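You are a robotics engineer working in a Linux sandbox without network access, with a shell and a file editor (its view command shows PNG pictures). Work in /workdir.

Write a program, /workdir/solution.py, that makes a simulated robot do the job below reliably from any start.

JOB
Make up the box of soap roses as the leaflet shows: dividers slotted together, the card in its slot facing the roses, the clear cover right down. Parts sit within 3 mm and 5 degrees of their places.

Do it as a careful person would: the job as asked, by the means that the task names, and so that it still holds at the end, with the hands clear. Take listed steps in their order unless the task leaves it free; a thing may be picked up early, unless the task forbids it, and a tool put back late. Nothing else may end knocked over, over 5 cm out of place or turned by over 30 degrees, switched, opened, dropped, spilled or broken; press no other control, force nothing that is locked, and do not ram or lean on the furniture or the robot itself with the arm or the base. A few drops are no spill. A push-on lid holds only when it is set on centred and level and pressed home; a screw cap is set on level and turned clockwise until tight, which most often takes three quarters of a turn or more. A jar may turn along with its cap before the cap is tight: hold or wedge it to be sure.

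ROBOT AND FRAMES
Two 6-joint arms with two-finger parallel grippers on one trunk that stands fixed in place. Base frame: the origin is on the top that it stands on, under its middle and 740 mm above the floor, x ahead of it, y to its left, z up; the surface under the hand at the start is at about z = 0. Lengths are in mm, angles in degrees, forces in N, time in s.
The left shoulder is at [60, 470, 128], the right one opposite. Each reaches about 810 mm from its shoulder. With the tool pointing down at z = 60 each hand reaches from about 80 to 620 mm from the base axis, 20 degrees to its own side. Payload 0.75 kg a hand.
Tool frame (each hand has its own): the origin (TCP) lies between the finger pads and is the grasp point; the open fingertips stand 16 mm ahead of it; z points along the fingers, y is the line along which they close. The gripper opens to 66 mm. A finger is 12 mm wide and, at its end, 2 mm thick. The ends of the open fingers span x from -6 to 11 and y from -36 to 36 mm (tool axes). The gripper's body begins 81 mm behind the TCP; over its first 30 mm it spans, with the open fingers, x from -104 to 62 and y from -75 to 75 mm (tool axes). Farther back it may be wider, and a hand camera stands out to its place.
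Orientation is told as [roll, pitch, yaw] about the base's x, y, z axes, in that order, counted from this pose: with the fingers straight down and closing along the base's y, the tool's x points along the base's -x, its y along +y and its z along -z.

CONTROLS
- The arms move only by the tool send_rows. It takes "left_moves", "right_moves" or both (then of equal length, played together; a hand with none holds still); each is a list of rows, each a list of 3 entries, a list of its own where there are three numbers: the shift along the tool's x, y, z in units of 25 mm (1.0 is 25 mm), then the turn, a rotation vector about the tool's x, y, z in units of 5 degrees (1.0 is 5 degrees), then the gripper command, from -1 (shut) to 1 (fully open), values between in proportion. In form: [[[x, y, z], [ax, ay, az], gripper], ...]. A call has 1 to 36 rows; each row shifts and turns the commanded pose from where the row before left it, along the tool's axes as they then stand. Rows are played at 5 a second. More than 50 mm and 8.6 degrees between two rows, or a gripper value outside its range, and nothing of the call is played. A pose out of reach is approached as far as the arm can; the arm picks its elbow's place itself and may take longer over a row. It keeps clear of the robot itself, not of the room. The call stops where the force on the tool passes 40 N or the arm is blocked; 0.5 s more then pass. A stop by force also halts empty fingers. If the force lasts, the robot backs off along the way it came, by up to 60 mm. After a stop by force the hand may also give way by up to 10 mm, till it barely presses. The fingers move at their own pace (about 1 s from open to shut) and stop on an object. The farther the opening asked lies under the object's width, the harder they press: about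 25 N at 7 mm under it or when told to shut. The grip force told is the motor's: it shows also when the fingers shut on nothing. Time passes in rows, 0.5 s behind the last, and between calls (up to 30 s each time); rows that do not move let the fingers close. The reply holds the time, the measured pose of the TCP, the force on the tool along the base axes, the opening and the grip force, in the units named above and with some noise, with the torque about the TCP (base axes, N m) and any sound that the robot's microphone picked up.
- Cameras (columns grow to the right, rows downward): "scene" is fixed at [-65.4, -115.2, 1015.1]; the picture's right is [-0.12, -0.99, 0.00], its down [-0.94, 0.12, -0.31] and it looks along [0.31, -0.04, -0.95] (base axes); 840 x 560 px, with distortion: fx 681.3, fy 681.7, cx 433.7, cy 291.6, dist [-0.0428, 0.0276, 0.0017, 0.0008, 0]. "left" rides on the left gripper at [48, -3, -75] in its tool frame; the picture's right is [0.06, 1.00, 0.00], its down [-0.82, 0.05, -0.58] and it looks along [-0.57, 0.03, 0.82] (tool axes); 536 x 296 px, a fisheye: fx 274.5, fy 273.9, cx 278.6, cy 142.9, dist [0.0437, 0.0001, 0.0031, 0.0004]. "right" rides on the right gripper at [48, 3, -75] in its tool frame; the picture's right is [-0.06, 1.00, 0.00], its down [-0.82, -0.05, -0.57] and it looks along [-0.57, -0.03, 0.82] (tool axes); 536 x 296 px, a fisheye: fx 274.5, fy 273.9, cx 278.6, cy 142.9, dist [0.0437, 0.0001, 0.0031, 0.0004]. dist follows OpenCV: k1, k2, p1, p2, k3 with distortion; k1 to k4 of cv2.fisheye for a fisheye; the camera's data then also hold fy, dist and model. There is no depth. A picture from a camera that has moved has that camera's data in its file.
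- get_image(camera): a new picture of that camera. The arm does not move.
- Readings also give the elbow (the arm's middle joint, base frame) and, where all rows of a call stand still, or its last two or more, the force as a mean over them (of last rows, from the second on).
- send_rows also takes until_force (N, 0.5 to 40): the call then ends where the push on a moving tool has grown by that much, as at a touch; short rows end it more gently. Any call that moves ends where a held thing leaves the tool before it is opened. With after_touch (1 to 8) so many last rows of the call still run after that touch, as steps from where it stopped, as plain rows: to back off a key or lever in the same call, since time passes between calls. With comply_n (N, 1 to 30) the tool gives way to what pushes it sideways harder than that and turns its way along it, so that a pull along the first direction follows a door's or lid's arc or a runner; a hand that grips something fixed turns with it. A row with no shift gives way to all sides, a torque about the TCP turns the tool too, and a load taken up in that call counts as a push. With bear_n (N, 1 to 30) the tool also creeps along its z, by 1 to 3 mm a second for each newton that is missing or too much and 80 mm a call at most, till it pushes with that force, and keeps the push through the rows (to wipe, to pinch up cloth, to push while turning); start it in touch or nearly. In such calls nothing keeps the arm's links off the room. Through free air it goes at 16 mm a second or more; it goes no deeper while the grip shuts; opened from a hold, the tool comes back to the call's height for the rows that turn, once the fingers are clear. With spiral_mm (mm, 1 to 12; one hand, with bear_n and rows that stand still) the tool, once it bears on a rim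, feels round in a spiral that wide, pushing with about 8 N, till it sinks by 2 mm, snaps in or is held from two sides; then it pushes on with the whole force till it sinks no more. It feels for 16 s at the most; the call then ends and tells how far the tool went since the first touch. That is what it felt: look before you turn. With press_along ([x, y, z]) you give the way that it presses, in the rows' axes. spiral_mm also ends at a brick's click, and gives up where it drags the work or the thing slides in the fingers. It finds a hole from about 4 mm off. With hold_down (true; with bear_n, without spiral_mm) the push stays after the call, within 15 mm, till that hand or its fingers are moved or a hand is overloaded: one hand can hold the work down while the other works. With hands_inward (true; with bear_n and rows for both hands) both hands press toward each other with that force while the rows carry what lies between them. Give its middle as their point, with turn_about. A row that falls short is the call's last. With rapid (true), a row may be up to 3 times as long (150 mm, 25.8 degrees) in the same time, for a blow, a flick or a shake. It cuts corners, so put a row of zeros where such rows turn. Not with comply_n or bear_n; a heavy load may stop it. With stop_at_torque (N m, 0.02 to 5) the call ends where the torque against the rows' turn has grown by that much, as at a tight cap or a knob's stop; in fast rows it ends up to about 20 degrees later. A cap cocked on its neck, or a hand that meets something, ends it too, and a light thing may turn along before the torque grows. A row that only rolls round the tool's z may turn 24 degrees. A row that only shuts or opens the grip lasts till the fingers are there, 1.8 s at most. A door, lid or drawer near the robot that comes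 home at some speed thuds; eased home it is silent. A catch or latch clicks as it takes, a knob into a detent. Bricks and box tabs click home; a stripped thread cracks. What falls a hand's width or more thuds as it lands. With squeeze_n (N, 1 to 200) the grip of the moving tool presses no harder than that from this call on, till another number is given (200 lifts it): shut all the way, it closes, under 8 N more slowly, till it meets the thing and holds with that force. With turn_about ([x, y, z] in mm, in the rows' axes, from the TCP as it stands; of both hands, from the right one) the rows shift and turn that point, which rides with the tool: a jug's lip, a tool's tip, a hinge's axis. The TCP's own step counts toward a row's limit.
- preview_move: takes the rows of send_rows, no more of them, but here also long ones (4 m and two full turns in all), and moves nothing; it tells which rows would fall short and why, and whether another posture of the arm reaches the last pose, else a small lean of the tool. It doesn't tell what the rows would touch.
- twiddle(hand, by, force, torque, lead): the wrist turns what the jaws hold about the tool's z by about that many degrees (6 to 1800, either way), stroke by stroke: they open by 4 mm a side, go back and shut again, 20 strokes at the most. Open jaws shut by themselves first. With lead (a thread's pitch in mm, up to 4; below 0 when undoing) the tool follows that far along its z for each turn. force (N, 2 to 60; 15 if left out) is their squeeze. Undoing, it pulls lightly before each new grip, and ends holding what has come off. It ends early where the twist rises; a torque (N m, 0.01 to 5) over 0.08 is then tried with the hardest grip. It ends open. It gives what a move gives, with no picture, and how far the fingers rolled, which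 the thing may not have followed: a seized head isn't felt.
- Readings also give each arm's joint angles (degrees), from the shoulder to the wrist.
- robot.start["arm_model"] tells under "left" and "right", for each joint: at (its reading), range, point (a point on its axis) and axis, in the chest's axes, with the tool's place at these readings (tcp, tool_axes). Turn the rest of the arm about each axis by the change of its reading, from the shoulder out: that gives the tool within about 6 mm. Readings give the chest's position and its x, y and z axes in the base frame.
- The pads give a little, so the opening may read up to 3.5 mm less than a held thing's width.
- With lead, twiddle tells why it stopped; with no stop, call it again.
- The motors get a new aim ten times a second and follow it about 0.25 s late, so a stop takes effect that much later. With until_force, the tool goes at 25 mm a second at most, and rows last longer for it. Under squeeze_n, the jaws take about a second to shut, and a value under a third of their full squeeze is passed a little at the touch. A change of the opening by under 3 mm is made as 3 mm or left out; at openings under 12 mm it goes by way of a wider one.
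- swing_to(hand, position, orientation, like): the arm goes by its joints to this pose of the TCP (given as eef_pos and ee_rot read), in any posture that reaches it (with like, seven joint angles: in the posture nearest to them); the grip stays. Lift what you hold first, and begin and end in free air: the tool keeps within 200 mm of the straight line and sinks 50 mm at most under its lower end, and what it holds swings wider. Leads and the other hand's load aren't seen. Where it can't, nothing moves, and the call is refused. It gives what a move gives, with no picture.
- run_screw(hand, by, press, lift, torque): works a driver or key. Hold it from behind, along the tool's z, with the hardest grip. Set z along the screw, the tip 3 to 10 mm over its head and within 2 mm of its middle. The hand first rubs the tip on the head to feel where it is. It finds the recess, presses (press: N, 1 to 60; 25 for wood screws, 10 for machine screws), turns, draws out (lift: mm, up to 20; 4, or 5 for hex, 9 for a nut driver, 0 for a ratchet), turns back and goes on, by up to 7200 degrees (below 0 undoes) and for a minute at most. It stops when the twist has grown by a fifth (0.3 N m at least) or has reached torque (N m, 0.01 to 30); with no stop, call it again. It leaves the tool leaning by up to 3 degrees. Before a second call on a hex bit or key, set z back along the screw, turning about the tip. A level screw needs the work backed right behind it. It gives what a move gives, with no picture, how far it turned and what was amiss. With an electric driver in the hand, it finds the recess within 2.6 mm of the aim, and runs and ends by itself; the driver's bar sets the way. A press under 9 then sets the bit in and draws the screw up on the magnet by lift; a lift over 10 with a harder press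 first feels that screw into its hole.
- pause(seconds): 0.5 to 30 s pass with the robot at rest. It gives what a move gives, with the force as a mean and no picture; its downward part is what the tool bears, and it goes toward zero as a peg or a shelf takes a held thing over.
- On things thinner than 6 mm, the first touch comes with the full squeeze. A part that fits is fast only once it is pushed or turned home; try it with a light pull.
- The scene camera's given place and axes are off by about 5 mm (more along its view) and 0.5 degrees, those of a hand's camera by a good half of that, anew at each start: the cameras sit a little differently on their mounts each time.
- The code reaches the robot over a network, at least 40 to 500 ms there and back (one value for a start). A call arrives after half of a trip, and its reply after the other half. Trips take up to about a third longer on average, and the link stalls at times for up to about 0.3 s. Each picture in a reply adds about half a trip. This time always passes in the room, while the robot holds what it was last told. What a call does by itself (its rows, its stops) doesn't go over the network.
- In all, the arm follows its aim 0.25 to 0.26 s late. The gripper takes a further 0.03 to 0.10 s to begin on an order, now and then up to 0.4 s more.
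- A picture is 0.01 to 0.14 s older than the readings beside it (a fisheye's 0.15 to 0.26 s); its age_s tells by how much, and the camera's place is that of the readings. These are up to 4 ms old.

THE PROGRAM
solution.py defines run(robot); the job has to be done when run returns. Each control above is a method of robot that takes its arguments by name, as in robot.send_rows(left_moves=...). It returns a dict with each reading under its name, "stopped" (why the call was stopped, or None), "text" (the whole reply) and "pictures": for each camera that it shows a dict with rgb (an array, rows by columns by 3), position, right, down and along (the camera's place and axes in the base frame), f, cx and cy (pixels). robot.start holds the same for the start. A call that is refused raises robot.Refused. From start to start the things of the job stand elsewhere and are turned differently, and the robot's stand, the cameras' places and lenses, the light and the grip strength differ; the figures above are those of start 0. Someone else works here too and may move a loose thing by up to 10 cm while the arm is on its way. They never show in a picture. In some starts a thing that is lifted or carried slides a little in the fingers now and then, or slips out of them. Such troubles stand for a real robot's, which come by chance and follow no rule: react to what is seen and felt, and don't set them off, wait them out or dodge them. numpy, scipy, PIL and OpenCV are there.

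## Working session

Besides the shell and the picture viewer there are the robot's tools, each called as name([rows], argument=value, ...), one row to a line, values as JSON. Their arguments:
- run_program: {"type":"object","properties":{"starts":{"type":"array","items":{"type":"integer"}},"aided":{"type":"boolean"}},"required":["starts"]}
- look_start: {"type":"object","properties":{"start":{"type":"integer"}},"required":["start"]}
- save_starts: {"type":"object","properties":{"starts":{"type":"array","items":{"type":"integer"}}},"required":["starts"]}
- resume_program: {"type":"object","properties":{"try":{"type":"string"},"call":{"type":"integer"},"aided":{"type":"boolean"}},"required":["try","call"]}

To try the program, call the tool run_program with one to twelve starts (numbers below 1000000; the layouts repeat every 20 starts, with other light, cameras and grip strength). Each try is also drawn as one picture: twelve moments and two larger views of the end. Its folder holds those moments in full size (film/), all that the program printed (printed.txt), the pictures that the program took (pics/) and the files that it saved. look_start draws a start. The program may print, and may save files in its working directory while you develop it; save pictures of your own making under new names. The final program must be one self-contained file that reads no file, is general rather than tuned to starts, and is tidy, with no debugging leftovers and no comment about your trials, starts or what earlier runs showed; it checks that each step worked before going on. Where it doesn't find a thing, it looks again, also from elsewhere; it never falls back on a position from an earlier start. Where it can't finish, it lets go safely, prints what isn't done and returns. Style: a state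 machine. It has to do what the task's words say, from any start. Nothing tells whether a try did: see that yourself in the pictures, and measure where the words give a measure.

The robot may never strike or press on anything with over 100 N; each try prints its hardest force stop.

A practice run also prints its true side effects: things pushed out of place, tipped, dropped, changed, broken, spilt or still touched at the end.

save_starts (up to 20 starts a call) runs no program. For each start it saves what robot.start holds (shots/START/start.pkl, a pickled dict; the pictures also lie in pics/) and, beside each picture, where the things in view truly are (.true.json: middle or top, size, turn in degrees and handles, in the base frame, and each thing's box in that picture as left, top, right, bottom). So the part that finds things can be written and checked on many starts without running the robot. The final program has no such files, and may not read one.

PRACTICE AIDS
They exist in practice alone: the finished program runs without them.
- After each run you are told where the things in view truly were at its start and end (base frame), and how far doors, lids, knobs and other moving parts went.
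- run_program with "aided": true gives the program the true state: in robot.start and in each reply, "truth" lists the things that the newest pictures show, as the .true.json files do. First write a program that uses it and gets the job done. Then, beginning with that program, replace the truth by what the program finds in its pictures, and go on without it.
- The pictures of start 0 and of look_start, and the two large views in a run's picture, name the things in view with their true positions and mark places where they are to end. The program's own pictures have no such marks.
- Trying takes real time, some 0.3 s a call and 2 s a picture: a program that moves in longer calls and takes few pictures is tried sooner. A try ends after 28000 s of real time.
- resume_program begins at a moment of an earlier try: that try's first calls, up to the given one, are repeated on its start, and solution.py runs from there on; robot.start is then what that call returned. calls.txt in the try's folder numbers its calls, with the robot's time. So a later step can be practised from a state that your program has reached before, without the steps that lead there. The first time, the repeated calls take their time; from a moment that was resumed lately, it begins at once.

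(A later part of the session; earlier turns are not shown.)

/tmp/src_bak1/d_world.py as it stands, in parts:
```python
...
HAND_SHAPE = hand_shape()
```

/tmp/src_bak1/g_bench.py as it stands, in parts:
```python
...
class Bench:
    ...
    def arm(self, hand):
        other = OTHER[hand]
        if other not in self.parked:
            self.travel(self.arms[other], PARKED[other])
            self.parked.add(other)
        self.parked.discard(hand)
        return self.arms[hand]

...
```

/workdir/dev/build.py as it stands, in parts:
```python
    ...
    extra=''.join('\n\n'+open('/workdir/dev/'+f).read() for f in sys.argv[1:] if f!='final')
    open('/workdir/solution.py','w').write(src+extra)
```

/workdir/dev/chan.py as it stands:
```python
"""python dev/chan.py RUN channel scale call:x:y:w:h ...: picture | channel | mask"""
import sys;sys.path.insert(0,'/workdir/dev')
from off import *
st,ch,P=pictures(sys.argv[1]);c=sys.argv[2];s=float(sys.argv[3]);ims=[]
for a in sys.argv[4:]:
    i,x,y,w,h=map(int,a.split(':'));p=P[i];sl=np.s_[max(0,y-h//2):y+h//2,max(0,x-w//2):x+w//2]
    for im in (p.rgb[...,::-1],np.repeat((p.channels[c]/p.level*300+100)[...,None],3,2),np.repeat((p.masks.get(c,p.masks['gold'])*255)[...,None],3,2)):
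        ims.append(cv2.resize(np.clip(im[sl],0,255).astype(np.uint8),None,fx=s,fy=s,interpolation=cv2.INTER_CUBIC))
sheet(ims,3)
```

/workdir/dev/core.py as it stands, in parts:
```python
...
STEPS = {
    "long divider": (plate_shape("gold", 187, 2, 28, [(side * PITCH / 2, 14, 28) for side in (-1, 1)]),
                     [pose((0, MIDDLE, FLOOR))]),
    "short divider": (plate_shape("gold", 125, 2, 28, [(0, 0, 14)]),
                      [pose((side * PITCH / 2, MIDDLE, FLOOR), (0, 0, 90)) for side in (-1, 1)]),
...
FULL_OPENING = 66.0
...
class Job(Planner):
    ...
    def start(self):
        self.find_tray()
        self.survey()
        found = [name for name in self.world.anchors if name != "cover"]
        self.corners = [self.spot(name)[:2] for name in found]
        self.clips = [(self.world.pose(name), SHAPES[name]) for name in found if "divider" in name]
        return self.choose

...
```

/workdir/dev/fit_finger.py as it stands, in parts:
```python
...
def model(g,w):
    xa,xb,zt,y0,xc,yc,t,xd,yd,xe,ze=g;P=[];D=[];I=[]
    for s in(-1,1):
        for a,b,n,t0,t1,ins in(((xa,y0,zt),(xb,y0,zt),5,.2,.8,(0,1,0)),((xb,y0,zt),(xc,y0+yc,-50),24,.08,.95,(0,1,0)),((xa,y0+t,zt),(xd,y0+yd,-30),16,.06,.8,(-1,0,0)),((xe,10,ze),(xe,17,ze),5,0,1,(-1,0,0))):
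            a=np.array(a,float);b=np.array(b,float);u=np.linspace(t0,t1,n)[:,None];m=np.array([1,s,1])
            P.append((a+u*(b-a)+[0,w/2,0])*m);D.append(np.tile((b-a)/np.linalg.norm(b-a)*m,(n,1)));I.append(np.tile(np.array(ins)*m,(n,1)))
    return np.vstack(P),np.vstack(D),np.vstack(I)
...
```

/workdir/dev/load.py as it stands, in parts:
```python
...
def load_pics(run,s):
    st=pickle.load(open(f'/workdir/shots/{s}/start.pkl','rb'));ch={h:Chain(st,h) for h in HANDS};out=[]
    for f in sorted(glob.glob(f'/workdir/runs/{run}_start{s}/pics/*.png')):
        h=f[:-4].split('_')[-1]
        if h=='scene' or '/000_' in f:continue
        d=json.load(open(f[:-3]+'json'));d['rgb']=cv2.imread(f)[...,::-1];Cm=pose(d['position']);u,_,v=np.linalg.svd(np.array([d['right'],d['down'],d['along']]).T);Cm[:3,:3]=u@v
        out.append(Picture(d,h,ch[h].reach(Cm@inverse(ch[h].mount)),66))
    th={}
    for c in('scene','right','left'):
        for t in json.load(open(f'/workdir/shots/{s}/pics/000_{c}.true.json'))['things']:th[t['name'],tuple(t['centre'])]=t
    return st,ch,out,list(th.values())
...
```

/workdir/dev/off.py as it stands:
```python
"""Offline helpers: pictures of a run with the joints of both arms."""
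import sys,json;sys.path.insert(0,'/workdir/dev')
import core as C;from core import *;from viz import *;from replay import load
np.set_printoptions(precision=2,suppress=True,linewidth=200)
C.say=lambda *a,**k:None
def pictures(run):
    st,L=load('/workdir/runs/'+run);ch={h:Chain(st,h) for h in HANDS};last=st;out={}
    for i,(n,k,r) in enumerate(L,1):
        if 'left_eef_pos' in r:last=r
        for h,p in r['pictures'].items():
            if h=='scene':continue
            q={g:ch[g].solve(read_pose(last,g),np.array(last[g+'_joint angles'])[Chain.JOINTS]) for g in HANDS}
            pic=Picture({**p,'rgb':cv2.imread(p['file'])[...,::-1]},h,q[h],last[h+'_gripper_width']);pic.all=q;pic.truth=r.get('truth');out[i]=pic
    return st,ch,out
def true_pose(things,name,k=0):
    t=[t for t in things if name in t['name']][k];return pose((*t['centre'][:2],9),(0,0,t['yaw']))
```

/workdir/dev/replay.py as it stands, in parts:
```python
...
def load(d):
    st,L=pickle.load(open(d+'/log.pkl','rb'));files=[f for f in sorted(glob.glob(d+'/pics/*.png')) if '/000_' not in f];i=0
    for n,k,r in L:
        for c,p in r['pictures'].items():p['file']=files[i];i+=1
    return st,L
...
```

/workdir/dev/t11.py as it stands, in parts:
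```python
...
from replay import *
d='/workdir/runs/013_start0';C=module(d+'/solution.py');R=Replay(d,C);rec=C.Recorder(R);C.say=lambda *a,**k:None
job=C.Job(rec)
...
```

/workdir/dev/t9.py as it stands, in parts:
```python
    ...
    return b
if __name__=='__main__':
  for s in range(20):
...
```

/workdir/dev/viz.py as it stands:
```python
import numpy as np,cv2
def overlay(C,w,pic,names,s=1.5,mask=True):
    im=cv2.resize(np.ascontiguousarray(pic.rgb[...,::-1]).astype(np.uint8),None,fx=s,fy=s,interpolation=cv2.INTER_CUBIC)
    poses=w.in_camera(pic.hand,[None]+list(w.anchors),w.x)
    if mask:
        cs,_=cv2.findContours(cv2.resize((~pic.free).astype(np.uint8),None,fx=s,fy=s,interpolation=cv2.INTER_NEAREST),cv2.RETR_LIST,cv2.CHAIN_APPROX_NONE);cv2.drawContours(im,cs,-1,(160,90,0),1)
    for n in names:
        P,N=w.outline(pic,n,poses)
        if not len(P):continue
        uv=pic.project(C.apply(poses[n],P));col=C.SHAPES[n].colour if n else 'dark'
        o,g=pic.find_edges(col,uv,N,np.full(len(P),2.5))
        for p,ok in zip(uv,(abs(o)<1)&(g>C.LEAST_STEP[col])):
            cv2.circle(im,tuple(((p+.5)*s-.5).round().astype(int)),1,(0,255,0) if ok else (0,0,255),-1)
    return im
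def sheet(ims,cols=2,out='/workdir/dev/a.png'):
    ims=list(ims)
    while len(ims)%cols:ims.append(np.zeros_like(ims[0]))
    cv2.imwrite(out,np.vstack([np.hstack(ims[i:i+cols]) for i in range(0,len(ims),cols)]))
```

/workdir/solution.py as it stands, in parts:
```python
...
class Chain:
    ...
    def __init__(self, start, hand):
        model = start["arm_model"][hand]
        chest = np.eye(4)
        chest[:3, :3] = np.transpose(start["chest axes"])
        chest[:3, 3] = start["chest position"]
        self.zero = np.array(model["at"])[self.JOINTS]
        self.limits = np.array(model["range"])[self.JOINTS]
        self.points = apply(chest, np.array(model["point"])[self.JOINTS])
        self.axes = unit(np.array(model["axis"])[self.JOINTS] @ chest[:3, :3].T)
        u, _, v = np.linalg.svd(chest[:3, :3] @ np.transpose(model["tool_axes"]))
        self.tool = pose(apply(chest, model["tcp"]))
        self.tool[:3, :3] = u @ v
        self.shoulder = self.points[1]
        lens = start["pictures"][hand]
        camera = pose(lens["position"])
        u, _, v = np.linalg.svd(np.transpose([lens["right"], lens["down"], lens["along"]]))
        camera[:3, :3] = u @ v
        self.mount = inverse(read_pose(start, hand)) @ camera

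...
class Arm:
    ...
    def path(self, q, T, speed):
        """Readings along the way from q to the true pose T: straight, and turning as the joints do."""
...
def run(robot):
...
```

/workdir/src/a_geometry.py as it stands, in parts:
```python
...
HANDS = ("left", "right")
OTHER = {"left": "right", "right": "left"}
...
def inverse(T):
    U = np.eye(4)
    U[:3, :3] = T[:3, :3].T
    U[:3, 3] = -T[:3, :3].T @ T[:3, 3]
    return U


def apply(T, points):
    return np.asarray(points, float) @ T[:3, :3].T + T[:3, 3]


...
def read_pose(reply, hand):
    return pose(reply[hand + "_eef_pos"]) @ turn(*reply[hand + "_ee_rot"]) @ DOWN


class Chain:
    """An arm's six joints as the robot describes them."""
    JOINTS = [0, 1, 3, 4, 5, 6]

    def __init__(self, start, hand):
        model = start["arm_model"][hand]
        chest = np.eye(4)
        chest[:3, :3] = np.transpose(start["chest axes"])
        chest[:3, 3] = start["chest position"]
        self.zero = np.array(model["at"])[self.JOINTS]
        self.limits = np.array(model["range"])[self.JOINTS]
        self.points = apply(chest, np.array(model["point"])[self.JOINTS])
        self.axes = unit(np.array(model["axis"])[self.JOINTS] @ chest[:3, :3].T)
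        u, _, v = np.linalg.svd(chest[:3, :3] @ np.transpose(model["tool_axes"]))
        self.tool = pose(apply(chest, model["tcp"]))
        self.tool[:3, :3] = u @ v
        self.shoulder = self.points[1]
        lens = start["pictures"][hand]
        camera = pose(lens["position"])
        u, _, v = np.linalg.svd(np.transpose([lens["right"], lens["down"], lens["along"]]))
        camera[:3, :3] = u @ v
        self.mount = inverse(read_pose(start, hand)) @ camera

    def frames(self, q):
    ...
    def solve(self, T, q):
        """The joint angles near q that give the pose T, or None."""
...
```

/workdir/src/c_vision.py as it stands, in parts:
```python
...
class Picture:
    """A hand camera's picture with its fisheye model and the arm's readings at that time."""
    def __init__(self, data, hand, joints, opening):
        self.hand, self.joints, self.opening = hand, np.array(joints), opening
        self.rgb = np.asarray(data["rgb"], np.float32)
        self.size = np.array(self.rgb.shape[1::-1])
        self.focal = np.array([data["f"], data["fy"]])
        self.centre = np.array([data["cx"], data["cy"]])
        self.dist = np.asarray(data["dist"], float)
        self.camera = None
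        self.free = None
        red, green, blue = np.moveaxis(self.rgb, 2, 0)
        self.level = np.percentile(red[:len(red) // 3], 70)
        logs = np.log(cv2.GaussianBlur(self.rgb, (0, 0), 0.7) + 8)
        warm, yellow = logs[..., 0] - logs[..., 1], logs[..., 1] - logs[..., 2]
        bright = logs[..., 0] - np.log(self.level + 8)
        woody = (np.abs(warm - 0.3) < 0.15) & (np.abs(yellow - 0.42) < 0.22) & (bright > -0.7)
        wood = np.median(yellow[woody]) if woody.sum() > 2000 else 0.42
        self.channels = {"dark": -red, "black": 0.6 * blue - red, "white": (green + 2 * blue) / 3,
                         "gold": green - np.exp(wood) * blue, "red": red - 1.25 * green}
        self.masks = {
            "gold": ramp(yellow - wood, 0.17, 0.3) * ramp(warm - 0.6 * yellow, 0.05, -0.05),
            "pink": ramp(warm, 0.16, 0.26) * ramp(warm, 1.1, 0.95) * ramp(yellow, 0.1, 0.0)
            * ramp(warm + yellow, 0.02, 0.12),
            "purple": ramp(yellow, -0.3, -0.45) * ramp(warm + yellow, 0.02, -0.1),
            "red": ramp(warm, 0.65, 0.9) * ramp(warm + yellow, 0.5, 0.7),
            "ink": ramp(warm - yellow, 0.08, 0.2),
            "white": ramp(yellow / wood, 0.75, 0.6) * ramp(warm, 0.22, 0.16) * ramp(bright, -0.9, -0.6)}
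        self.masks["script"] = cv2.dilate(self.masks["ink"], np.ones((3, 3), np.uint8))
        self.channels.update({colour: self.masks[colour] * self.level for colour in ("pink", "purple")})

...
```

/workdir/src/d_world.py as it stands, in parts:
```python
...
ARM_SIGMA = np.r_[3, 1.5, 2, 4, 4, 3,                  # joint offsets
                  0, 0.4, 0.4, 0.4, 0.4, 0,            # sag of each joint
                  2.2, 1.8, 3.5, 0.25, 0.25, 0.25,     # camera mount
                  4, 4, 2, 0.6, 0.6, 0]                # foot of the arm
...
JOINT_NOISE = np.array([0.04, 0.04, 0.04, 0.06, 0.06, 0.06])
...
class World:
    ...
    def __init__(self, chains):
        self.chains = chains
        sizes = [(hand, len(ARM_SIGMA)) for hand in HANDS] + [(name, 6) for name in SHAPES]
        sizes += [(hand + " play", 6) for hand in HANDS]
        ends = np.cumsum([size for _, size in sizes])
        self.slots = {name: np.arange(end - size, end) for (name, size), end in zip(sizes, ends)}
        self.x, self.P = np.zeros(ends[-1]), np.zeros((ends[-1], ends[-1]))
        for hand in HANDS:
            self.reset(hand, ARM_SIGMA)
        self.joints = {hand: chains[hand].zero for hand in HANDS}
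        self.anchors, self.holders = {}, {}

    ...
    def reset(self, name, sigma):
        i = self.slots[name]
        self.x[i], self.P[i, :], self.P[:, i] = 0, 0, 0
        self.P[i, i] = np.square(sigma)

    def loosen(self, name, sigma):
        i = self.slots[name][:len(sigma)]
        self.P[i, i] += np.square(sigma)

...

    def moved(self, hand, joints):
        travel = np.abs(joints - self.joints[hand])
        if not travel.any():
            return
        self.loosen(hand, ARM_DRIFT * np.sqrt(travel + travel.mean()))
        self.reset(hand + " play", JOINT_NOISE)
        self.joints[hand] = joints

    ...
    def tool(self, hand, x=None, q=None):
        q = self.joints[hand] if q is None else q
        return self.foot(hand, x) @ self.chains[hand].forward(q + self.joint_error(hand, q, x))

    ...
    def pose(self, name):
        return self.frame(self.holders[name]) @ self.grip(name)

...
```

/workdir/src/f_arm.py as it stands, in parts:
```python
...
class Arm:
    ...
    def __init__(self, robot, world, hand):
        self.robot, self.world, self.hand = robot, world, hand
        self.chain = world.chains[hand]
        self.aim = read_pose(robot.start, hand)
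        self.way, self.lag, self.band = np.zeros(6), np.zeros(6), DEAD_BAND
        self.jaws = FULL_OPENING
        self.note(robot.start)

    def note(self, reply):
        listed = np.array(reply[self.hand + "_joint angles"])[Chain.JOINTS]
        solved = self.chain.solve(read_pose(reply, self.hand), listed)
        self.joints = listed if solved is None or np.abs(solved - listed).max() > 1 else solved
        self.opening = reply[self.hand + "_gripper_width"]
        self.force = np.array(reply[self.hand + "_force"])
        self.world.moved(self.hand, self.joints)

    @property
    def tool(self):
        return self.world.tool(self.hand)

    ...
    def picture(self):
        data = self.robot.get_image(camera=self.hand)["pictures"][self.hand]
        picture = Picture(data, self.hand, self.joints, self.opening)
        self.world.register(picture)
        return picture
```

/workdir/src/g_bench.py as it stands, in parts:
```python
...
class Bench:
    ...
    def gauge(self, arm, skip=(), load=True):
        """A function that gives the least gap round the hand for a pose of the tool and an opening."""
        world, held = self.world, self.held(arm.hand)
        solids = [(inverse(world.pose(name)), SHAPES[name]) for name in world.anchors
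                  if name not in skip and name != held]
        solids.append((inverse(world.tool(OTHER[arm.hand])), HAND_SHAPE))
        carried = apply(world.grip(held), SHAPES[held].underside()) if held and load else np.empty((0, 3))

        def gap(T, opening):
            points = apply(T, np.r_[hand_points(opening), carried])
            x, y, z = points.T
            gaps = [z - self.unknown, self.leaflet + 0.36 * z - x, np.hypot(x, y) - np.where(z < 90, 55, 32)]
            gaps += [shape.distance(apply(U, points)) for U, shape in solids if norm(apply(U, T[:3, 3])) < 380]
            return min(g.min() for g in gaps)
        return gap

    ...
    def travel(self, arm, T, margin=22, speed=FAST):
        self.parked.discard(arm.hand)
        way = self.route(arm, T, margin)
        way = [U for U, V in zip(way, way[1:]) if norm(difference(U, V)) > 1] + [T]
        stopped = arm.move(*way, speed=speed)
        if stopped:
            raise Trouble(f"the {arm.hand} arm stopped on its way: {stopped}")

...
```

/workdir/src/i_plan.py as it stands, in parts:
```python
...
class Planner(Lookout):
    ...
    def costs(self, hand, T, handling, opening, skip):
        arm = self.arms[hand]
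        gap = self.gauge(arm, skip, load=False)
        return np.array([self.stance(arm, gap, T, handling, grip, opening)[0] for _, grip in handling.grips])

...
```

```bash
cd /workdir; for s in 0 3; do sed -n '/== choose/,$p' runs/015_start$s/debug.txt | grep -v '^ ' | sed 's/confirm //; s/long divider/L/; s/short divider /S/' | cut -c1-150; done; python - <<'E'
import pickle,numpy as np
st,L=pickle.load(open('/workdir/runs/015_start0/log.pkl','rb'))
c=0
for n,k,r in L[:40]:
    print(n[:4],round(r.get('clock',c)-c,1),round(r['real'],1),end=' | ');c=r.get('clock',c)
E
```

```text
[24] == choose
[24] plan 0.1 L [ 0. -3.] right [ 0.   0.  15.5  0.   0.   0. ] True
[24] == pick
[27] tray True 135/136
[27] L True 103/119
[29] L True 81/88
[29] before grip L [ -0.3 146.4  13.9] 0.4 r-3.5 p0.1 true [ -1.6 147.   14. ] 0 t0 tray [ 290.7 -169.5  -91.4]
[33] at grip [ 0.46  0.52  1.08  0.08 -0.16 -0.07]
[34] shut 1.0 [1.8 2.4 5.6] [-0.55  0.78 -0.08  0.19 -0.07  0.01]
[36] L True 58/60
[36] lifted L [  1.2 146.6  31.1] 0.3 r-0.3 p-1.3 true [  0.4 148.   31. ] 1 t1 tray [ 290.7 -169.5  -91.4]
[36] == place
[41] tray True 92/107
[41] tray True 231/236
[41] L True 93/96
[41] L True 90/104
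[41] sight L [ 1.5 -1.8 71.4] -0.6 r-1.1 p0.6 true [ 3.  -0.9 71. ] 0 t1 tray [ 290.2 -169.6  -91.4]
[44] tray True 88/101
[44] tray True 211/216
[44] L True 74/95
[44] L True 78/105
[44] sight L [ 0.7 -2.9 59.4] 0.1 r-0.1 p-0.2 true [ 2. -2. 59.] 1 t0 tray [ 290.1 -169.6  -91.4]
[46] down 23.5 [ 0.54  0.04 -0.79  0.11  0.05 -0.18] [0.3 1.3 4.2]
[46] pos L [-0.  -2.4 47.2] -0.2 r0.1 p-0.1 true [ 1. -2. 47.] 0 t0 tray [ 290.1 -169.6  -91.4]
[47] down 18.6 [-0.56  0.25  0.21  0.19  0.03 -0.13] [0.5 0.9 3.6]
[47] pos L [-0.2 -3.6 43.3] -0.1 r0.0 p-0.2 true [ 1.1 -3.  43. ] 1 t0 tray [ 290.1 -169.6  -91.4]
[48] down 13.7 [-0.59  0.31  0.91  0.17  0.01 -0.17] [1.5 1.3 4.6]
[48] pos L [-0.3 -3.6 39.1] -0.2 r0.0 p-0.2 true [ 1.1 -3.  39. ] 0 t0 tray [ 290.1 -169.6  -91.4]
[49] down 8.8 [ 0.19 -0.17 -0.82  0.14 -0.13 -0.15] [0.4 0.2 4.5]
[49] pos L [ 0.2 -2.8 32.5] -0.1 r-0.1 p-0.1 true [ 1. -2. 32.] 0 t0 tray [ 290.1 -169.6  -91.4]
[50] down 3.9 [ 0.19  0.18 -0.22  0.13 -0.15 -0.09] [0.5 1.  5.1]
[50] pos L [-0.2 -2.9 28.2] -0.1 r-0.2 p-0.1 true [ 1. -2. 28.] 0 t0 tray [ 290.1 -169.6  -91.4]
[51] down -1.0 [ 0.44  0.5   0.56  0.11 -0.28 -0.04] [1.  0.8 9. ]
[51] pos L [-0.5 -2.6 24.1] -0.0 r-0.3 p-0.1 true [ 0.1 -3.  24. ] 0 t0 tray [ 290.1 -169.6  -91.4]
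[57] tray True 136/168
[57] tray True 144/254
[57] L True 72/96
[57] L True 64/86
[57] sight L [ 1.4 -2.8 23.8] -0.2 r-0.6 p-0.2 true [ 0.1 -3.  24. ] 0 t0 tray [ 289.8 -169.9  -91.3]
[57] == choose
[57] plan 0.66 S1 [-31.5  -3. ] right [-17.    0.   15.5   0.    0.    0. ] True
[57] == pick
[60] tray True 91/104
[60] S1 True 77/108
[62] S1 False 27/67
[62] Traceback (most recent call last):
<run_path>.Trouble: the S1 is not where it was

[62] real 273.83 cpu 13.62
[26] == choose
[26] plan 1.2 L [ 0. -3.] right [  0.    0.   15.5   0.  -20.    0. ] True
[26] == pick
[29] tray True 146/153
[29] L True 115/123
[31] L True 81/90
[31] before grip L [  0.1 147.1  13.9] 0.1 r-2.3 p0.0 true [ -0.5 147.4  14. ] 0 t0 tray [276.  -34.3 -98.3]
[36] at grip [-0.95 -0.65 -2.01 -0.27  0.35  0.04]
[37] shut 1.0 [-2.9 -3.1 -0.4] [-0.76 -1.63 -1.92 -0.47  0.39 -0.16]
[39] L True 26/27
[39] lifted L [  0.8 147.2  33.7] -0.0 r0.7 p0.2 true [  0.5 147.5  34. ] 0 t1 tray [276.  -34.3 -98.3]
[39] == place
[43] tray True 77/109
[43] tray True 189/199
[43] L True 121/128
[43] L True 34/51
[43] sight L [ 3.  -2.3 71.6] 0.1 r0.8 p-0.2 true [ 2.3 -1.7 72. ] 0 t1 tray [275.3 -34.6 -98.3]
[49] tray True 78/106
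[49] tray True 87/143
[49] L True 116/131
[49] L True 35/52
[49] sight L [-1.1 -2.3 59.1] -0.1 r0.0 p-0.1 true [-0.7 -2.1 60. ] 0 t1 tray [275.  -34.4 -98.3]
[52] down 23.5 [-1.11 -0.67  1.25 -0.09  0.18 -0.42] [1.7 0.7 3.9]
[52] pos L [ 0.8 -4.  49.2] -0.4 r0.2 p0.1 true [ 0.6 -4.  51. ] 0 t1 tray [275.  -34.4 -98.3]
[53] down 18.6 [-0.61  0.45  0.32  0.17 -0.13 -0.04] [0.4 1.  2.9]
[53] pos L [-0.3 -3.7 43.4] -0.0 r-0.1 p-0.2 true [-0.6 -3.1 45. ] 0 t2 tray [275.  -34.4 -98.3]
[54] down 13.7 [-0.89  0.3   1.41  0.27 -0.15 -0.05] [0.1 0.1 3.7]
[54] pos L [-0.1 -3.9 39.6] -0.0 r-0.1 p-0.3 true [-0.6 -3.1 41. ] 0 t2 tray [275.  -34.4 -98.3]
[55] down 8.8 [-0.2   1.12  1.11  0.18 -0.05 -0.22] [-0.3  0.6  4.3]
[55] pos L [-1.  -3.4 34.4] -0.2 r-0.0 p-0.2 true [-0.6 -3.1 36. ] 0 t1 tray [275.  -34.4 -98.3]
[56] down 3.9 [-0.31  0.72  1.01  0.19 -0.04 -0.13] [0.1 1.2 4.5]
[56] pos L [-0.6 -3.4 29.4] -0.1 r-0.0 p-0.2 true [-0.6 -3.1 31. ] 0 t1 tray [275.  -34.4 -98.3]
[57] down -1.0 [-0.38  0.7   0.61  0.19 -0.05 -0.14] [-1.   0.4  4.2]
[57] pos L [-0.6 -3.5 24.1] -0.1 r-0.0 p-0.2 true [-0.6 -3.1 26. ] 0 t1 tray [275.  -34.4 -98.3]
[63] tray True 128/153
[63] tray True 135/234
[63] L True 79/81
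[63] L True 37/42
[63] sight L [-4.1 -2.2 22. ] -0.0 r1.0 p-0.7 true [-0.7 -2.1 24. ] 0 t0 tray [274.  -34.3 -98.2]
[63] == choose
[63] plan inf S1 [-31.5  -3. ] left [-17.    0.   15.5   0.    0.    0. ] True
[63] Traceback (most recent call last):
<run_path>.Trouble: no hand can bring the S1 to its seat

[63] real 268.59 cpu 13.0
send 2.6 3.3 | send 2.2 3.9 | get_ 0.0 2.9 | send 2.8 3.6 | get_ 0.0 5.0 | send 4.2 4.5 | get_ 0.0 2.6 | send 4.7 5.6 | get_ 0.0 3.6 | send 3.7 4.7 | get_ 0.0 2.2 | send 5.6 4.8 | get_ 0.0 3.6 | send 8.1 10.6 | get_ 0.0 4.1 | send 3.6 4.2 | send 4.6 5.6 | get_ 0.0 4.0 | send 5.7 7.7 | get_ 0.0 3.8 | send 6.1 8.4 | get_ 0.0 2.2 | send 6.7 5.9 | get_ 0.0 2.7 | send 7.1 9.2 | send 4.7 6.7 | get_ 0.0 2.7 | send 6.9 10.8 | get_ 0.0 4.1 | send 1.4 1.5 | send 1.2 1.4 | send 1.8 2.9 | send 1.8 2.8 | send 1.1 4.3 | send 3.0 5.2 | get_ 0.0 2.5 | send 8.3 16.5 | send 2.1 6.5 | send 5.3 12.1 | get_ 0.0 2.9 | 
```

```bash
cd /workdir; export OMP_NUM_THREADS=1 OPENBLAS_NUM_THREADS=1; cat > dev/replay.py <<'E'
"""python dev/replay.py RUNDIR [new] [sSCALE] [cCOLS] calls...: replays a run offline; draws the overlays of the listed calls.
A call may be N (all its overlays, merged per picture) or N:x:y:w:h (cropped)."""
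import sys,pickle,glob,importlib.util,cv2,numpy as np
sys.path.insert(0,'/workdir/dev')
from viz import *
class End(BaseException):pass
def load(d):
    st,L=pickle.load(open(d+'/log.pkl','rb'));files=[f for f in sorted(glob.glob(d+'/pics/*.png'),key=lambda f:int(f.split('/')[-1].split('_')[0])) if '/000_' not in f];i=0
    for n,k,r in L:
        for c,p in r['pictures'].items():p['file']=files[i];i+=1
    return st,L
def module(path):
    sp=importlib.util.spec_from_file_location('sol',path);C=importlib.util.module_from_spec(sp);sp.loader.exec_module(C);return C
class Replay:
    Refused=ValueError
    def __init__(s,d,C,want=(),scale=1.5):s.start,s.L=load(d);s.i=0;s.C=C;s.want=want;s.ims={};s.scale=scale
    def __getattr__(s,name):
        def call(**kw):
            if s.i>=len(s.L) or (s.want and s.i>=max(s.want)):raise End
            n,k,r=s.L[s.i];s.i+=1
            if n!=name:print('diverged at',s.i);raise End
            for p in r['pictures'].values():p['rgb']=cv2.imread(p['file'])[...,::-1]
            return r
        return call
    def show(s,i,w,pic,names):
        if i in s.want:
            key=(i,pic.hand,id(pic));s.ims[key]=overlay(s.C,w,pic,names,s.scale,base=s.ims.get(key))
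    def sheet(s,cols):
        ims=[]
        for (i,h,_),im in s.ims.items():
            if s.want[i]:x,y,w,hh=[int(v*s.scale) for v in s.want[i]];im=cv2.getRectSubPix(im,(w,hh),(x,y))
            cv2.putText(im,f'{i}{h[0]}',(5,20),0,.7,(0,255,255),2);ims.append(im)
        if ims:sheet(ims,cols)
if __name__=='__main__':
    d='/workdir/runs/'+sys.argv[1];a=sys.argv[2:];C=module('/workdir/solution.py' if 'new' in a else d+'/solution.py')
    opt={v[0]:float(v[1:]) for v in a if v[0] in 'sc'}
    want={int(v.split(':')[0]):[int(u) for u in v.split(':')[1:]] for v in a if v[0].isdigit()}
    R=Replay(d,C,want,opt.get('s',1.4))
    try:C.run(R)
    except (End,C.Trouble):pass
    R.sheet(int(opt.get('c',2)))
E
python - <<'E'
p='/workdir/dev/viz.py';s=open(p).read()
s=s.replace("mask=True):\n    im=cv2","mask=True,base=None):\n    im=base if base is not None else cv2")
open(p,'w').write(s)
E
python dev/replay.py 015_start0 44 57 60 62 >/dev/null
```

```text
(no output)
```

View /workdir/dev/a.png

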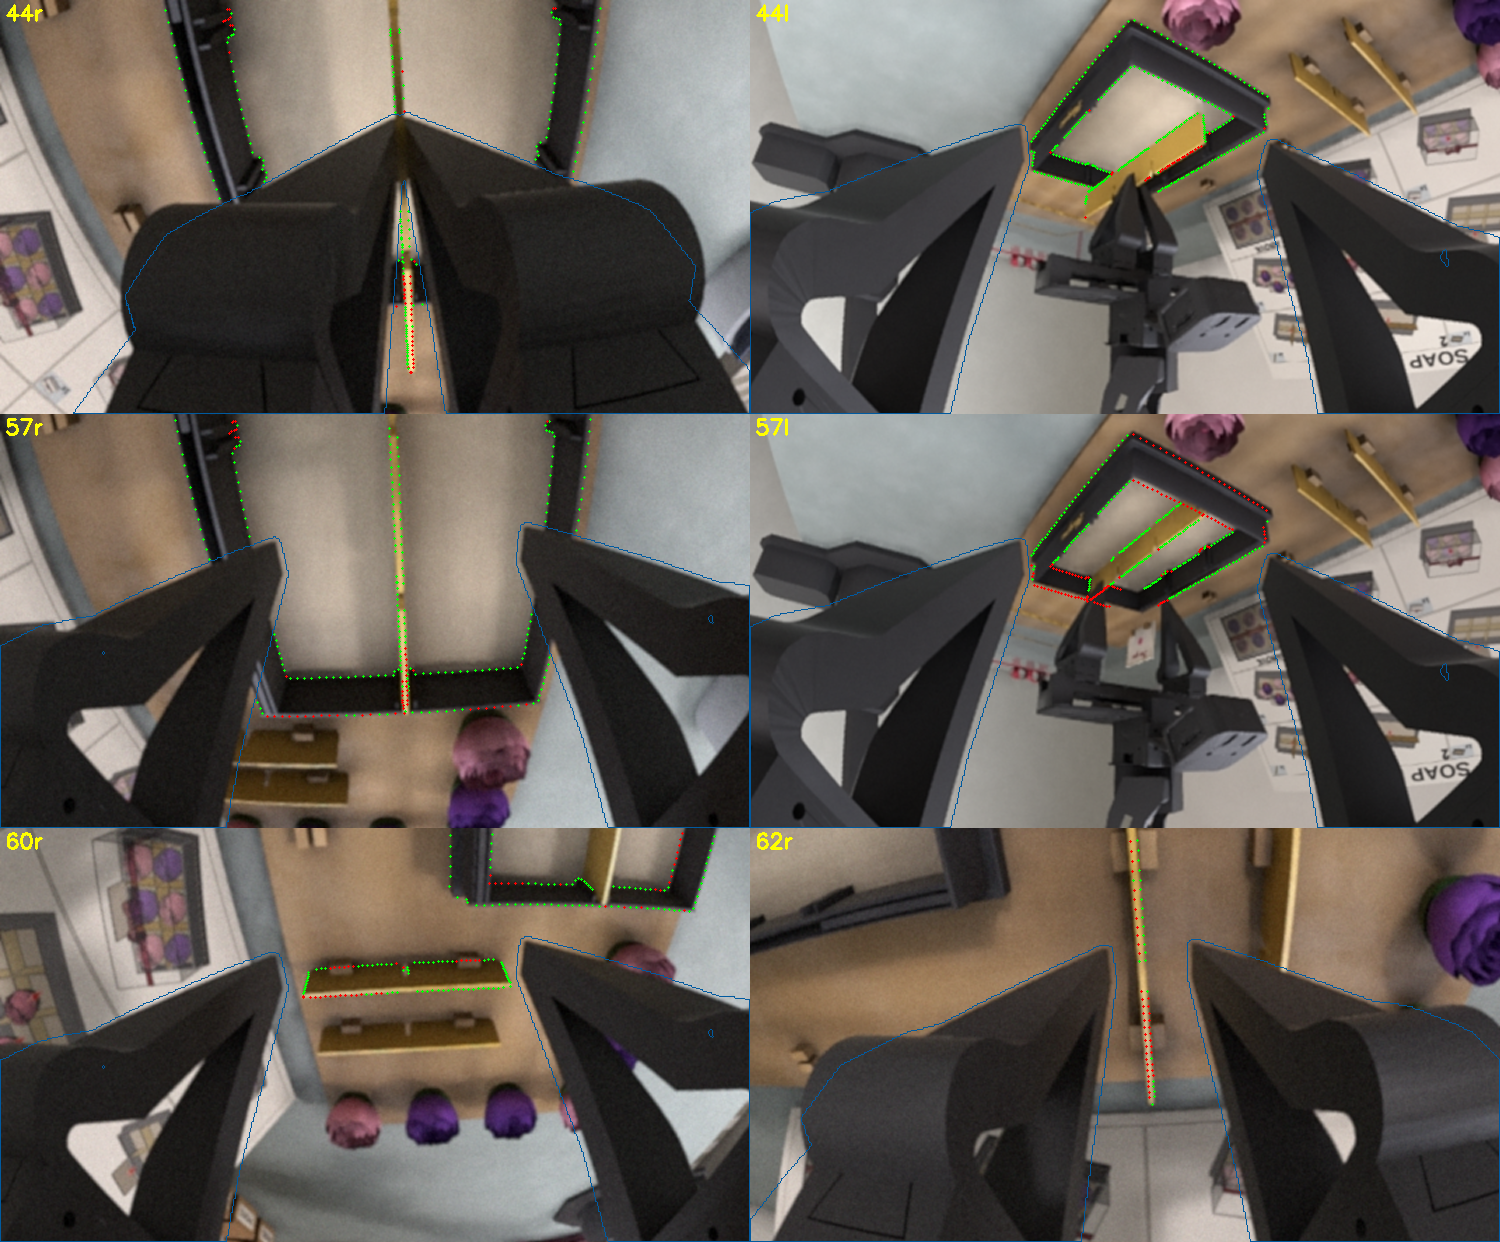

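```bash
cd /workdir; export OMP_NUM_THREADS=1 OPENBLAS_NUM_THREADS=1; python - <<'E'
import sys;sys.path.insert(0,'dev')
from off import *
st,L=load('/workdir/runs/015_start0')
for i in range(38,58):
    n,k,r=L[i-1];print(i,n,list(k)[:1],r.get('left_eef_pos'),r.get('left_ee_rot'),[ (c,p['position']) for c,p in r['pictures'].items()])
print(L[40][2].keys())
st,ch,P=pictures('015_start0')
p=P[62]
for row in (30,110,170):
    c=270+int(row*0.075);print(row);print(p.rgb[row,c-5:c+9].T.astype(int));print(p.channels['gold'][row,c-5:c+9].astype(int))
E
```

```text
38 send_rows ['right_moves'] [203.5, 340.9, 248.1] [-1.6, 1.1, -19.7] []
39 send_rows ['left_moves'] [183.0, 28.6, 184.4] [0.4, -30.5, -59.7] []
40 get_image ['camera'] None None [('right', array([ 284.7, -206.2,  168.9]))]
41 get_image ['camera'] None None [('left', array([140.2,  95.9, 225.3]))]
42 send_rows ['right_moves'] [183.0, 28.2, 184.7] [0.4, -30.5, -59.7] []
43 get_image ['camera'] None None [('right', array([ 286.2, -206.1,  156.1]))]
44 get_image ['camera'] None None [('left', array([140.2,  95.6, 225.5]))]
45 send_rows ['right_moves'] [183.0, 27.7, 185.0] [0.4, -30.6, -59.7] []
46 send_rows ['right_moves'] [182.9, 27.5, 185.1] [0.4, -30.6, -59.7] []
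47 send_rows ['right_moves'] [182.9, 27.3, 185.2] [0.3, -30.6, -59.7] []
48 send_rows ['right_moves'] [183.0, 27.3, 185.2] [0.3, -30.6, -59.7] []
49 send_rows ['right_moves'] [183.0, 27.2, 185.2] [0.3, -30.7, -59.7] []
50 send_rows ['right_moves'] [183.0, 27.1, 185.3] [0.3, -30.7, -59.7] []
51 send_rows ['right_moves'] [182.9, 26.9, 185.3] [0.3, -30.7, -59.7] []
52 send_rows ['right_moves'] [182.9, 26.8, 185.3] [0.3, -30.7, -59.7] []
53 send_rows ['right_moves'] [182.7, 26.8, 185.3] [0.3, -30.7, -59.7] []
54 send_rows ['right_moves'] [182.7, 26.7, 185.3] [0.3, -30.7, -59.7] []
55 send_rows ['right_moves'] [182.6, 26.6, 185.3] [0.3, -30.7, -59.7] []
56 get_image ['camera'] None None [('right', array([ 286.5, -203.8,  163.3]))]
57 get_image ['camera'] None None [('left', array([140.1,  94.1, 226. ]))]
dict_keys(['stopped', 'text', 'taken', 'truth', 'pictures', 'real'])
30
[[ 66  61  58  74 111 157 185 194 194 183 148 108  88  85]
 [ 51  44  42  55  87 126 150 156 156 146 115  83  67  68]
 [ 35  29  24  27  42  66  77  79  83  80  65  49  45  50]]
[ 5  6 10 20 32 40 50 53 48 42 31 19  8  3]
110
[[ 60  58  59  64 101 163 213 226 216 194 160 134 122 120]
 [ 46  45  44  49  81 135 180 192 181 162 132 108  98  97]
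 [ 35  33  30  28  49  90 122 130 119 104  88  80  79  81]]
[ 0  2  5 12 17 18 22 24 27 27 18  4 -4 -7]
170
[[107 106 105 106 118 150 184 209 211 189 148 117 107 109]
 [ 89  87  87  86  97 125 156 178 181 162 124  96  86  89]
 [ 73  73  74  71  74  93 116 132 135 123  94  75  72  75]]
[-5 -7 -8 -5  1  4  6  7  6  3  2  0 -7 -7]
```

```bash
cd /workdir; export OMP_NUM_THREADS=1 OPENBLAS_NUM_THREADS=1; python - <<'E'
import pickle
st,L=pickle.load(open('/workdir/runs/015_start0/log.pkl','rb'))
print(L[40][2]['pictures'],L[40][2]['text'],L[40][2]['taken']);print(L[41][2]['text'])
def sub(p,*pairs):
    s=open(p).read()
    for a,b in zip(pairs[::2],pairs[1::2]):
        assert a in s,(p,a);s=s.replace(a,b)
    open(p,'w').write(s)
open('dev/ed.py','w').write('''def sub(p,*pairs):
    p='/workdir/'+p;s=open(p).read()
    for a,b in zip(pairs[::2],pairs[1::2]):
        assert s.count(a)==1,(p,s.count(a),a);s=s.replace(a,b)
    open(p,'w').write(s)
''')
sub('src/a_geometry.py','''        lens = start["pictures"][hand]
        camera = pose(lens["position"])
        u, _, v = np.linalg.svd(np.transpose([lens["right"], lens["down"], lens["along"]]))
        camera[:3, :3] = u @ v
        self.mount = inverse(read_pose(start, hand)) @ camera
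''','''        self.mount = inverse(read_pose(start, hand)) @ camera_pose(start["pictures"][hand])
''','''        u, _, v = np.linalg.svd(chest[:3, :3] @ np.transpose(model["tool_axes"]))
        self.tool = pose(apply(chest, model["tcp"]))
        self.tool[:3, :3] = u @ v
''','''        self.tool = chest @ frame_of(model["tcp"], model["tool_axes"])
''','''        chest = np.eye(4)
        chest[:3, :3] = np.transpose(start["chest axes"])
        chest[:3, 3] = start["chest position"]
''','''        chest = frame_of(start["chest position"], start["chest axes"])
''','''class Chain:''','''def frame_of(origin, axes):
    u, _, v = np.linalg.svd(np.transpose(axes))
    T = pose(origin)
    T[:3, :3] = u @ v
    return T


def camera_pose(data):
    return frame_of(data["position"], [data["right"], data["down"], data["along"]])


class Chain:''')
sub('src/c_vision.py','''        self.channels = {"dark": -red''','''        gleam = cv2.morphologyEx(green, cv2.MORPH_TOPHAT, np.ones((13, 13), np.uint8)) - 0.15 * self.level
        self.channels = {"dark": -red''','''"gold": green - np.exp(wood) * blue, "red"''','''"gold": green - np.exp(wood) * blue + 0.35 * np.maximum(gleam, 0), "red"''')
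sub('src/f_arm.py','''        self.jaws = FULL_OPENING
        self.note(robot.start)

    def note(self, reply):
        listed = np.array(reply[self.hand + "_joint angles"])[Chain.JOINTS]
        solved = self.chain.solve(read_pose(reply, self.hand), listed)
        self.joints = listed if solved is None or np.abs(solved - listed).max() > 1 else solved
        self.opening = reply[self.hand + "_gripper_width"]
        self.force = np.array(reply[self.hand + "_force"])
        self.world.moved(self.hand, self.joints)
''','''        self.jaws = FULL_OPENING
        self.note(robot.start)

    def note(self, reply):
        """Takes in a reply's readings; an arm at rest creeps, so those of the other one too."""
        for hand in HANDS:
            self.world.read(hand, read_pose(reply, hand), np.array(reply[hand + "_joint angles"])[Chain.JOINTS])
        self.opening = reply[self.hand + "_gripper_width"]
        self.force = np.array(reply[self.hand + "_force"])

    @property
    def joints(self):
        return self.world.joints[self.hand]
''','''        picture = Picture(data''','''        self.world.read(self.hand, camera_pose(data) @ inverse(self.chain.mount), self.joints)
        picture = Picture(data''')
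sub('src/d_world.py','''    def moved(self, hand, joints):''','''    def read(self, hand, T, rough):
        """Takes the joint angles from the tool's pose as read, which is told more finely than they are."""
        solved = self.chains[hand].solve(T, rough)
        self.moved(hand, rough if solved is None or np.abs(solved - rough).max() > 2 else solved)

    def moved(self, hand, joints):''','''        self.reset(hand + " play", JOINT_NOISE)
''','''        kept, play = np.exp(-travel / 0.5), self.slots[hand + " play"]
        self.x[play] *= kept
        self.P[play, :] *= kept[:, None]
        self.P[:, play] *= kept
        self.loosen(hand + " play", JOINT_NOISE * np.sqrt(1 - kept ** 2))
''','''        if not travel.any():
            return
''','','''            self.reset(hand, ARM_SIGMA)
''','''            self.reset(hand, ARM_SIGMA)
            self.reset(hand + " play", JOINT_NOISE)
''')
sub('src/g_bench.py','''        solids.append((inverse(world.tool(OTHER[arm.hand])), HAND_SHAPE))
''','''        solids += [(inverse(world.tool(hand)), HAND_SHAPE) for hand in HANDS if hand not in (arm.hand, *skip)]
''')
sub('src/i_plan.py','gap = self.gauge(arm, skip, load=False)','gap = self.gauge(arm, [*skip, *HANDS], load=False)')
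E
python dev/build.py rec.py x_job.py; python dev/chan.py 015_start0 gold 3 62:290:100:170:100 60:290:130:170:100 57:290:100:170:100
```

```text
{'left': {'position': array([140.2,  95.9, 225.3]), 'right': array([ 0.8344,  0.5507, -0.0249]), 'down': array([ 0.2463, -0.332 ,  0.9105]), 'along': array([ 0.4932, -0.7658, -0.4127]), 'f': 274.5, 'cx': 278.6, 'cy': 142.9, 'fy': 273.9, 'dist': array([0.0437, 0.0001, 0.0031, 0.0004]), 'model': 'fisheye', 'age_s': 0.236}} taken 
clock: 107.1
left_eef_pos: [183.0, 28.2, 184.7]
left_ee_rot: [0.4, -30.5, -59.7]
left_force: [-1.7, 8.1, -1.4]
left_torque: [0.26, 0.01, 0.08]
left_gripper_width: 65.9
left_grip_force: 0.0
left_joint angles: [78.7, 2.0, 0.0, 101.3, -13.3, 48.5, 25.4]
left_elbow: [74.1, 400.9, 425.9]
right_eef_pos: [293.4, -158.9, 81.7]
right_ee_rot: [-4.4, 0.3, 91.8]
right_force: [-1.0, -1.5, 2.7]
right_torque: [-0.07, -0.05, 0.03]
right_gripper_width: 1.0
right_grip_force: 25.1
right_joint angles: [55.0, 10.1, 0.0, 106.0, -4.2, 61.6, -34.9]
right_elbow: [124.1, -379.1, 413.0]
right joints allow a turn about the tool's z of: [210.0, -140.0]
chest position: [0.1, -0.1, 128.0]
chest axes: [[1.0, 0.0, 0.0], [0.0, 1.0, 0.0], [0.0, 0.0, 1.0]]
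```

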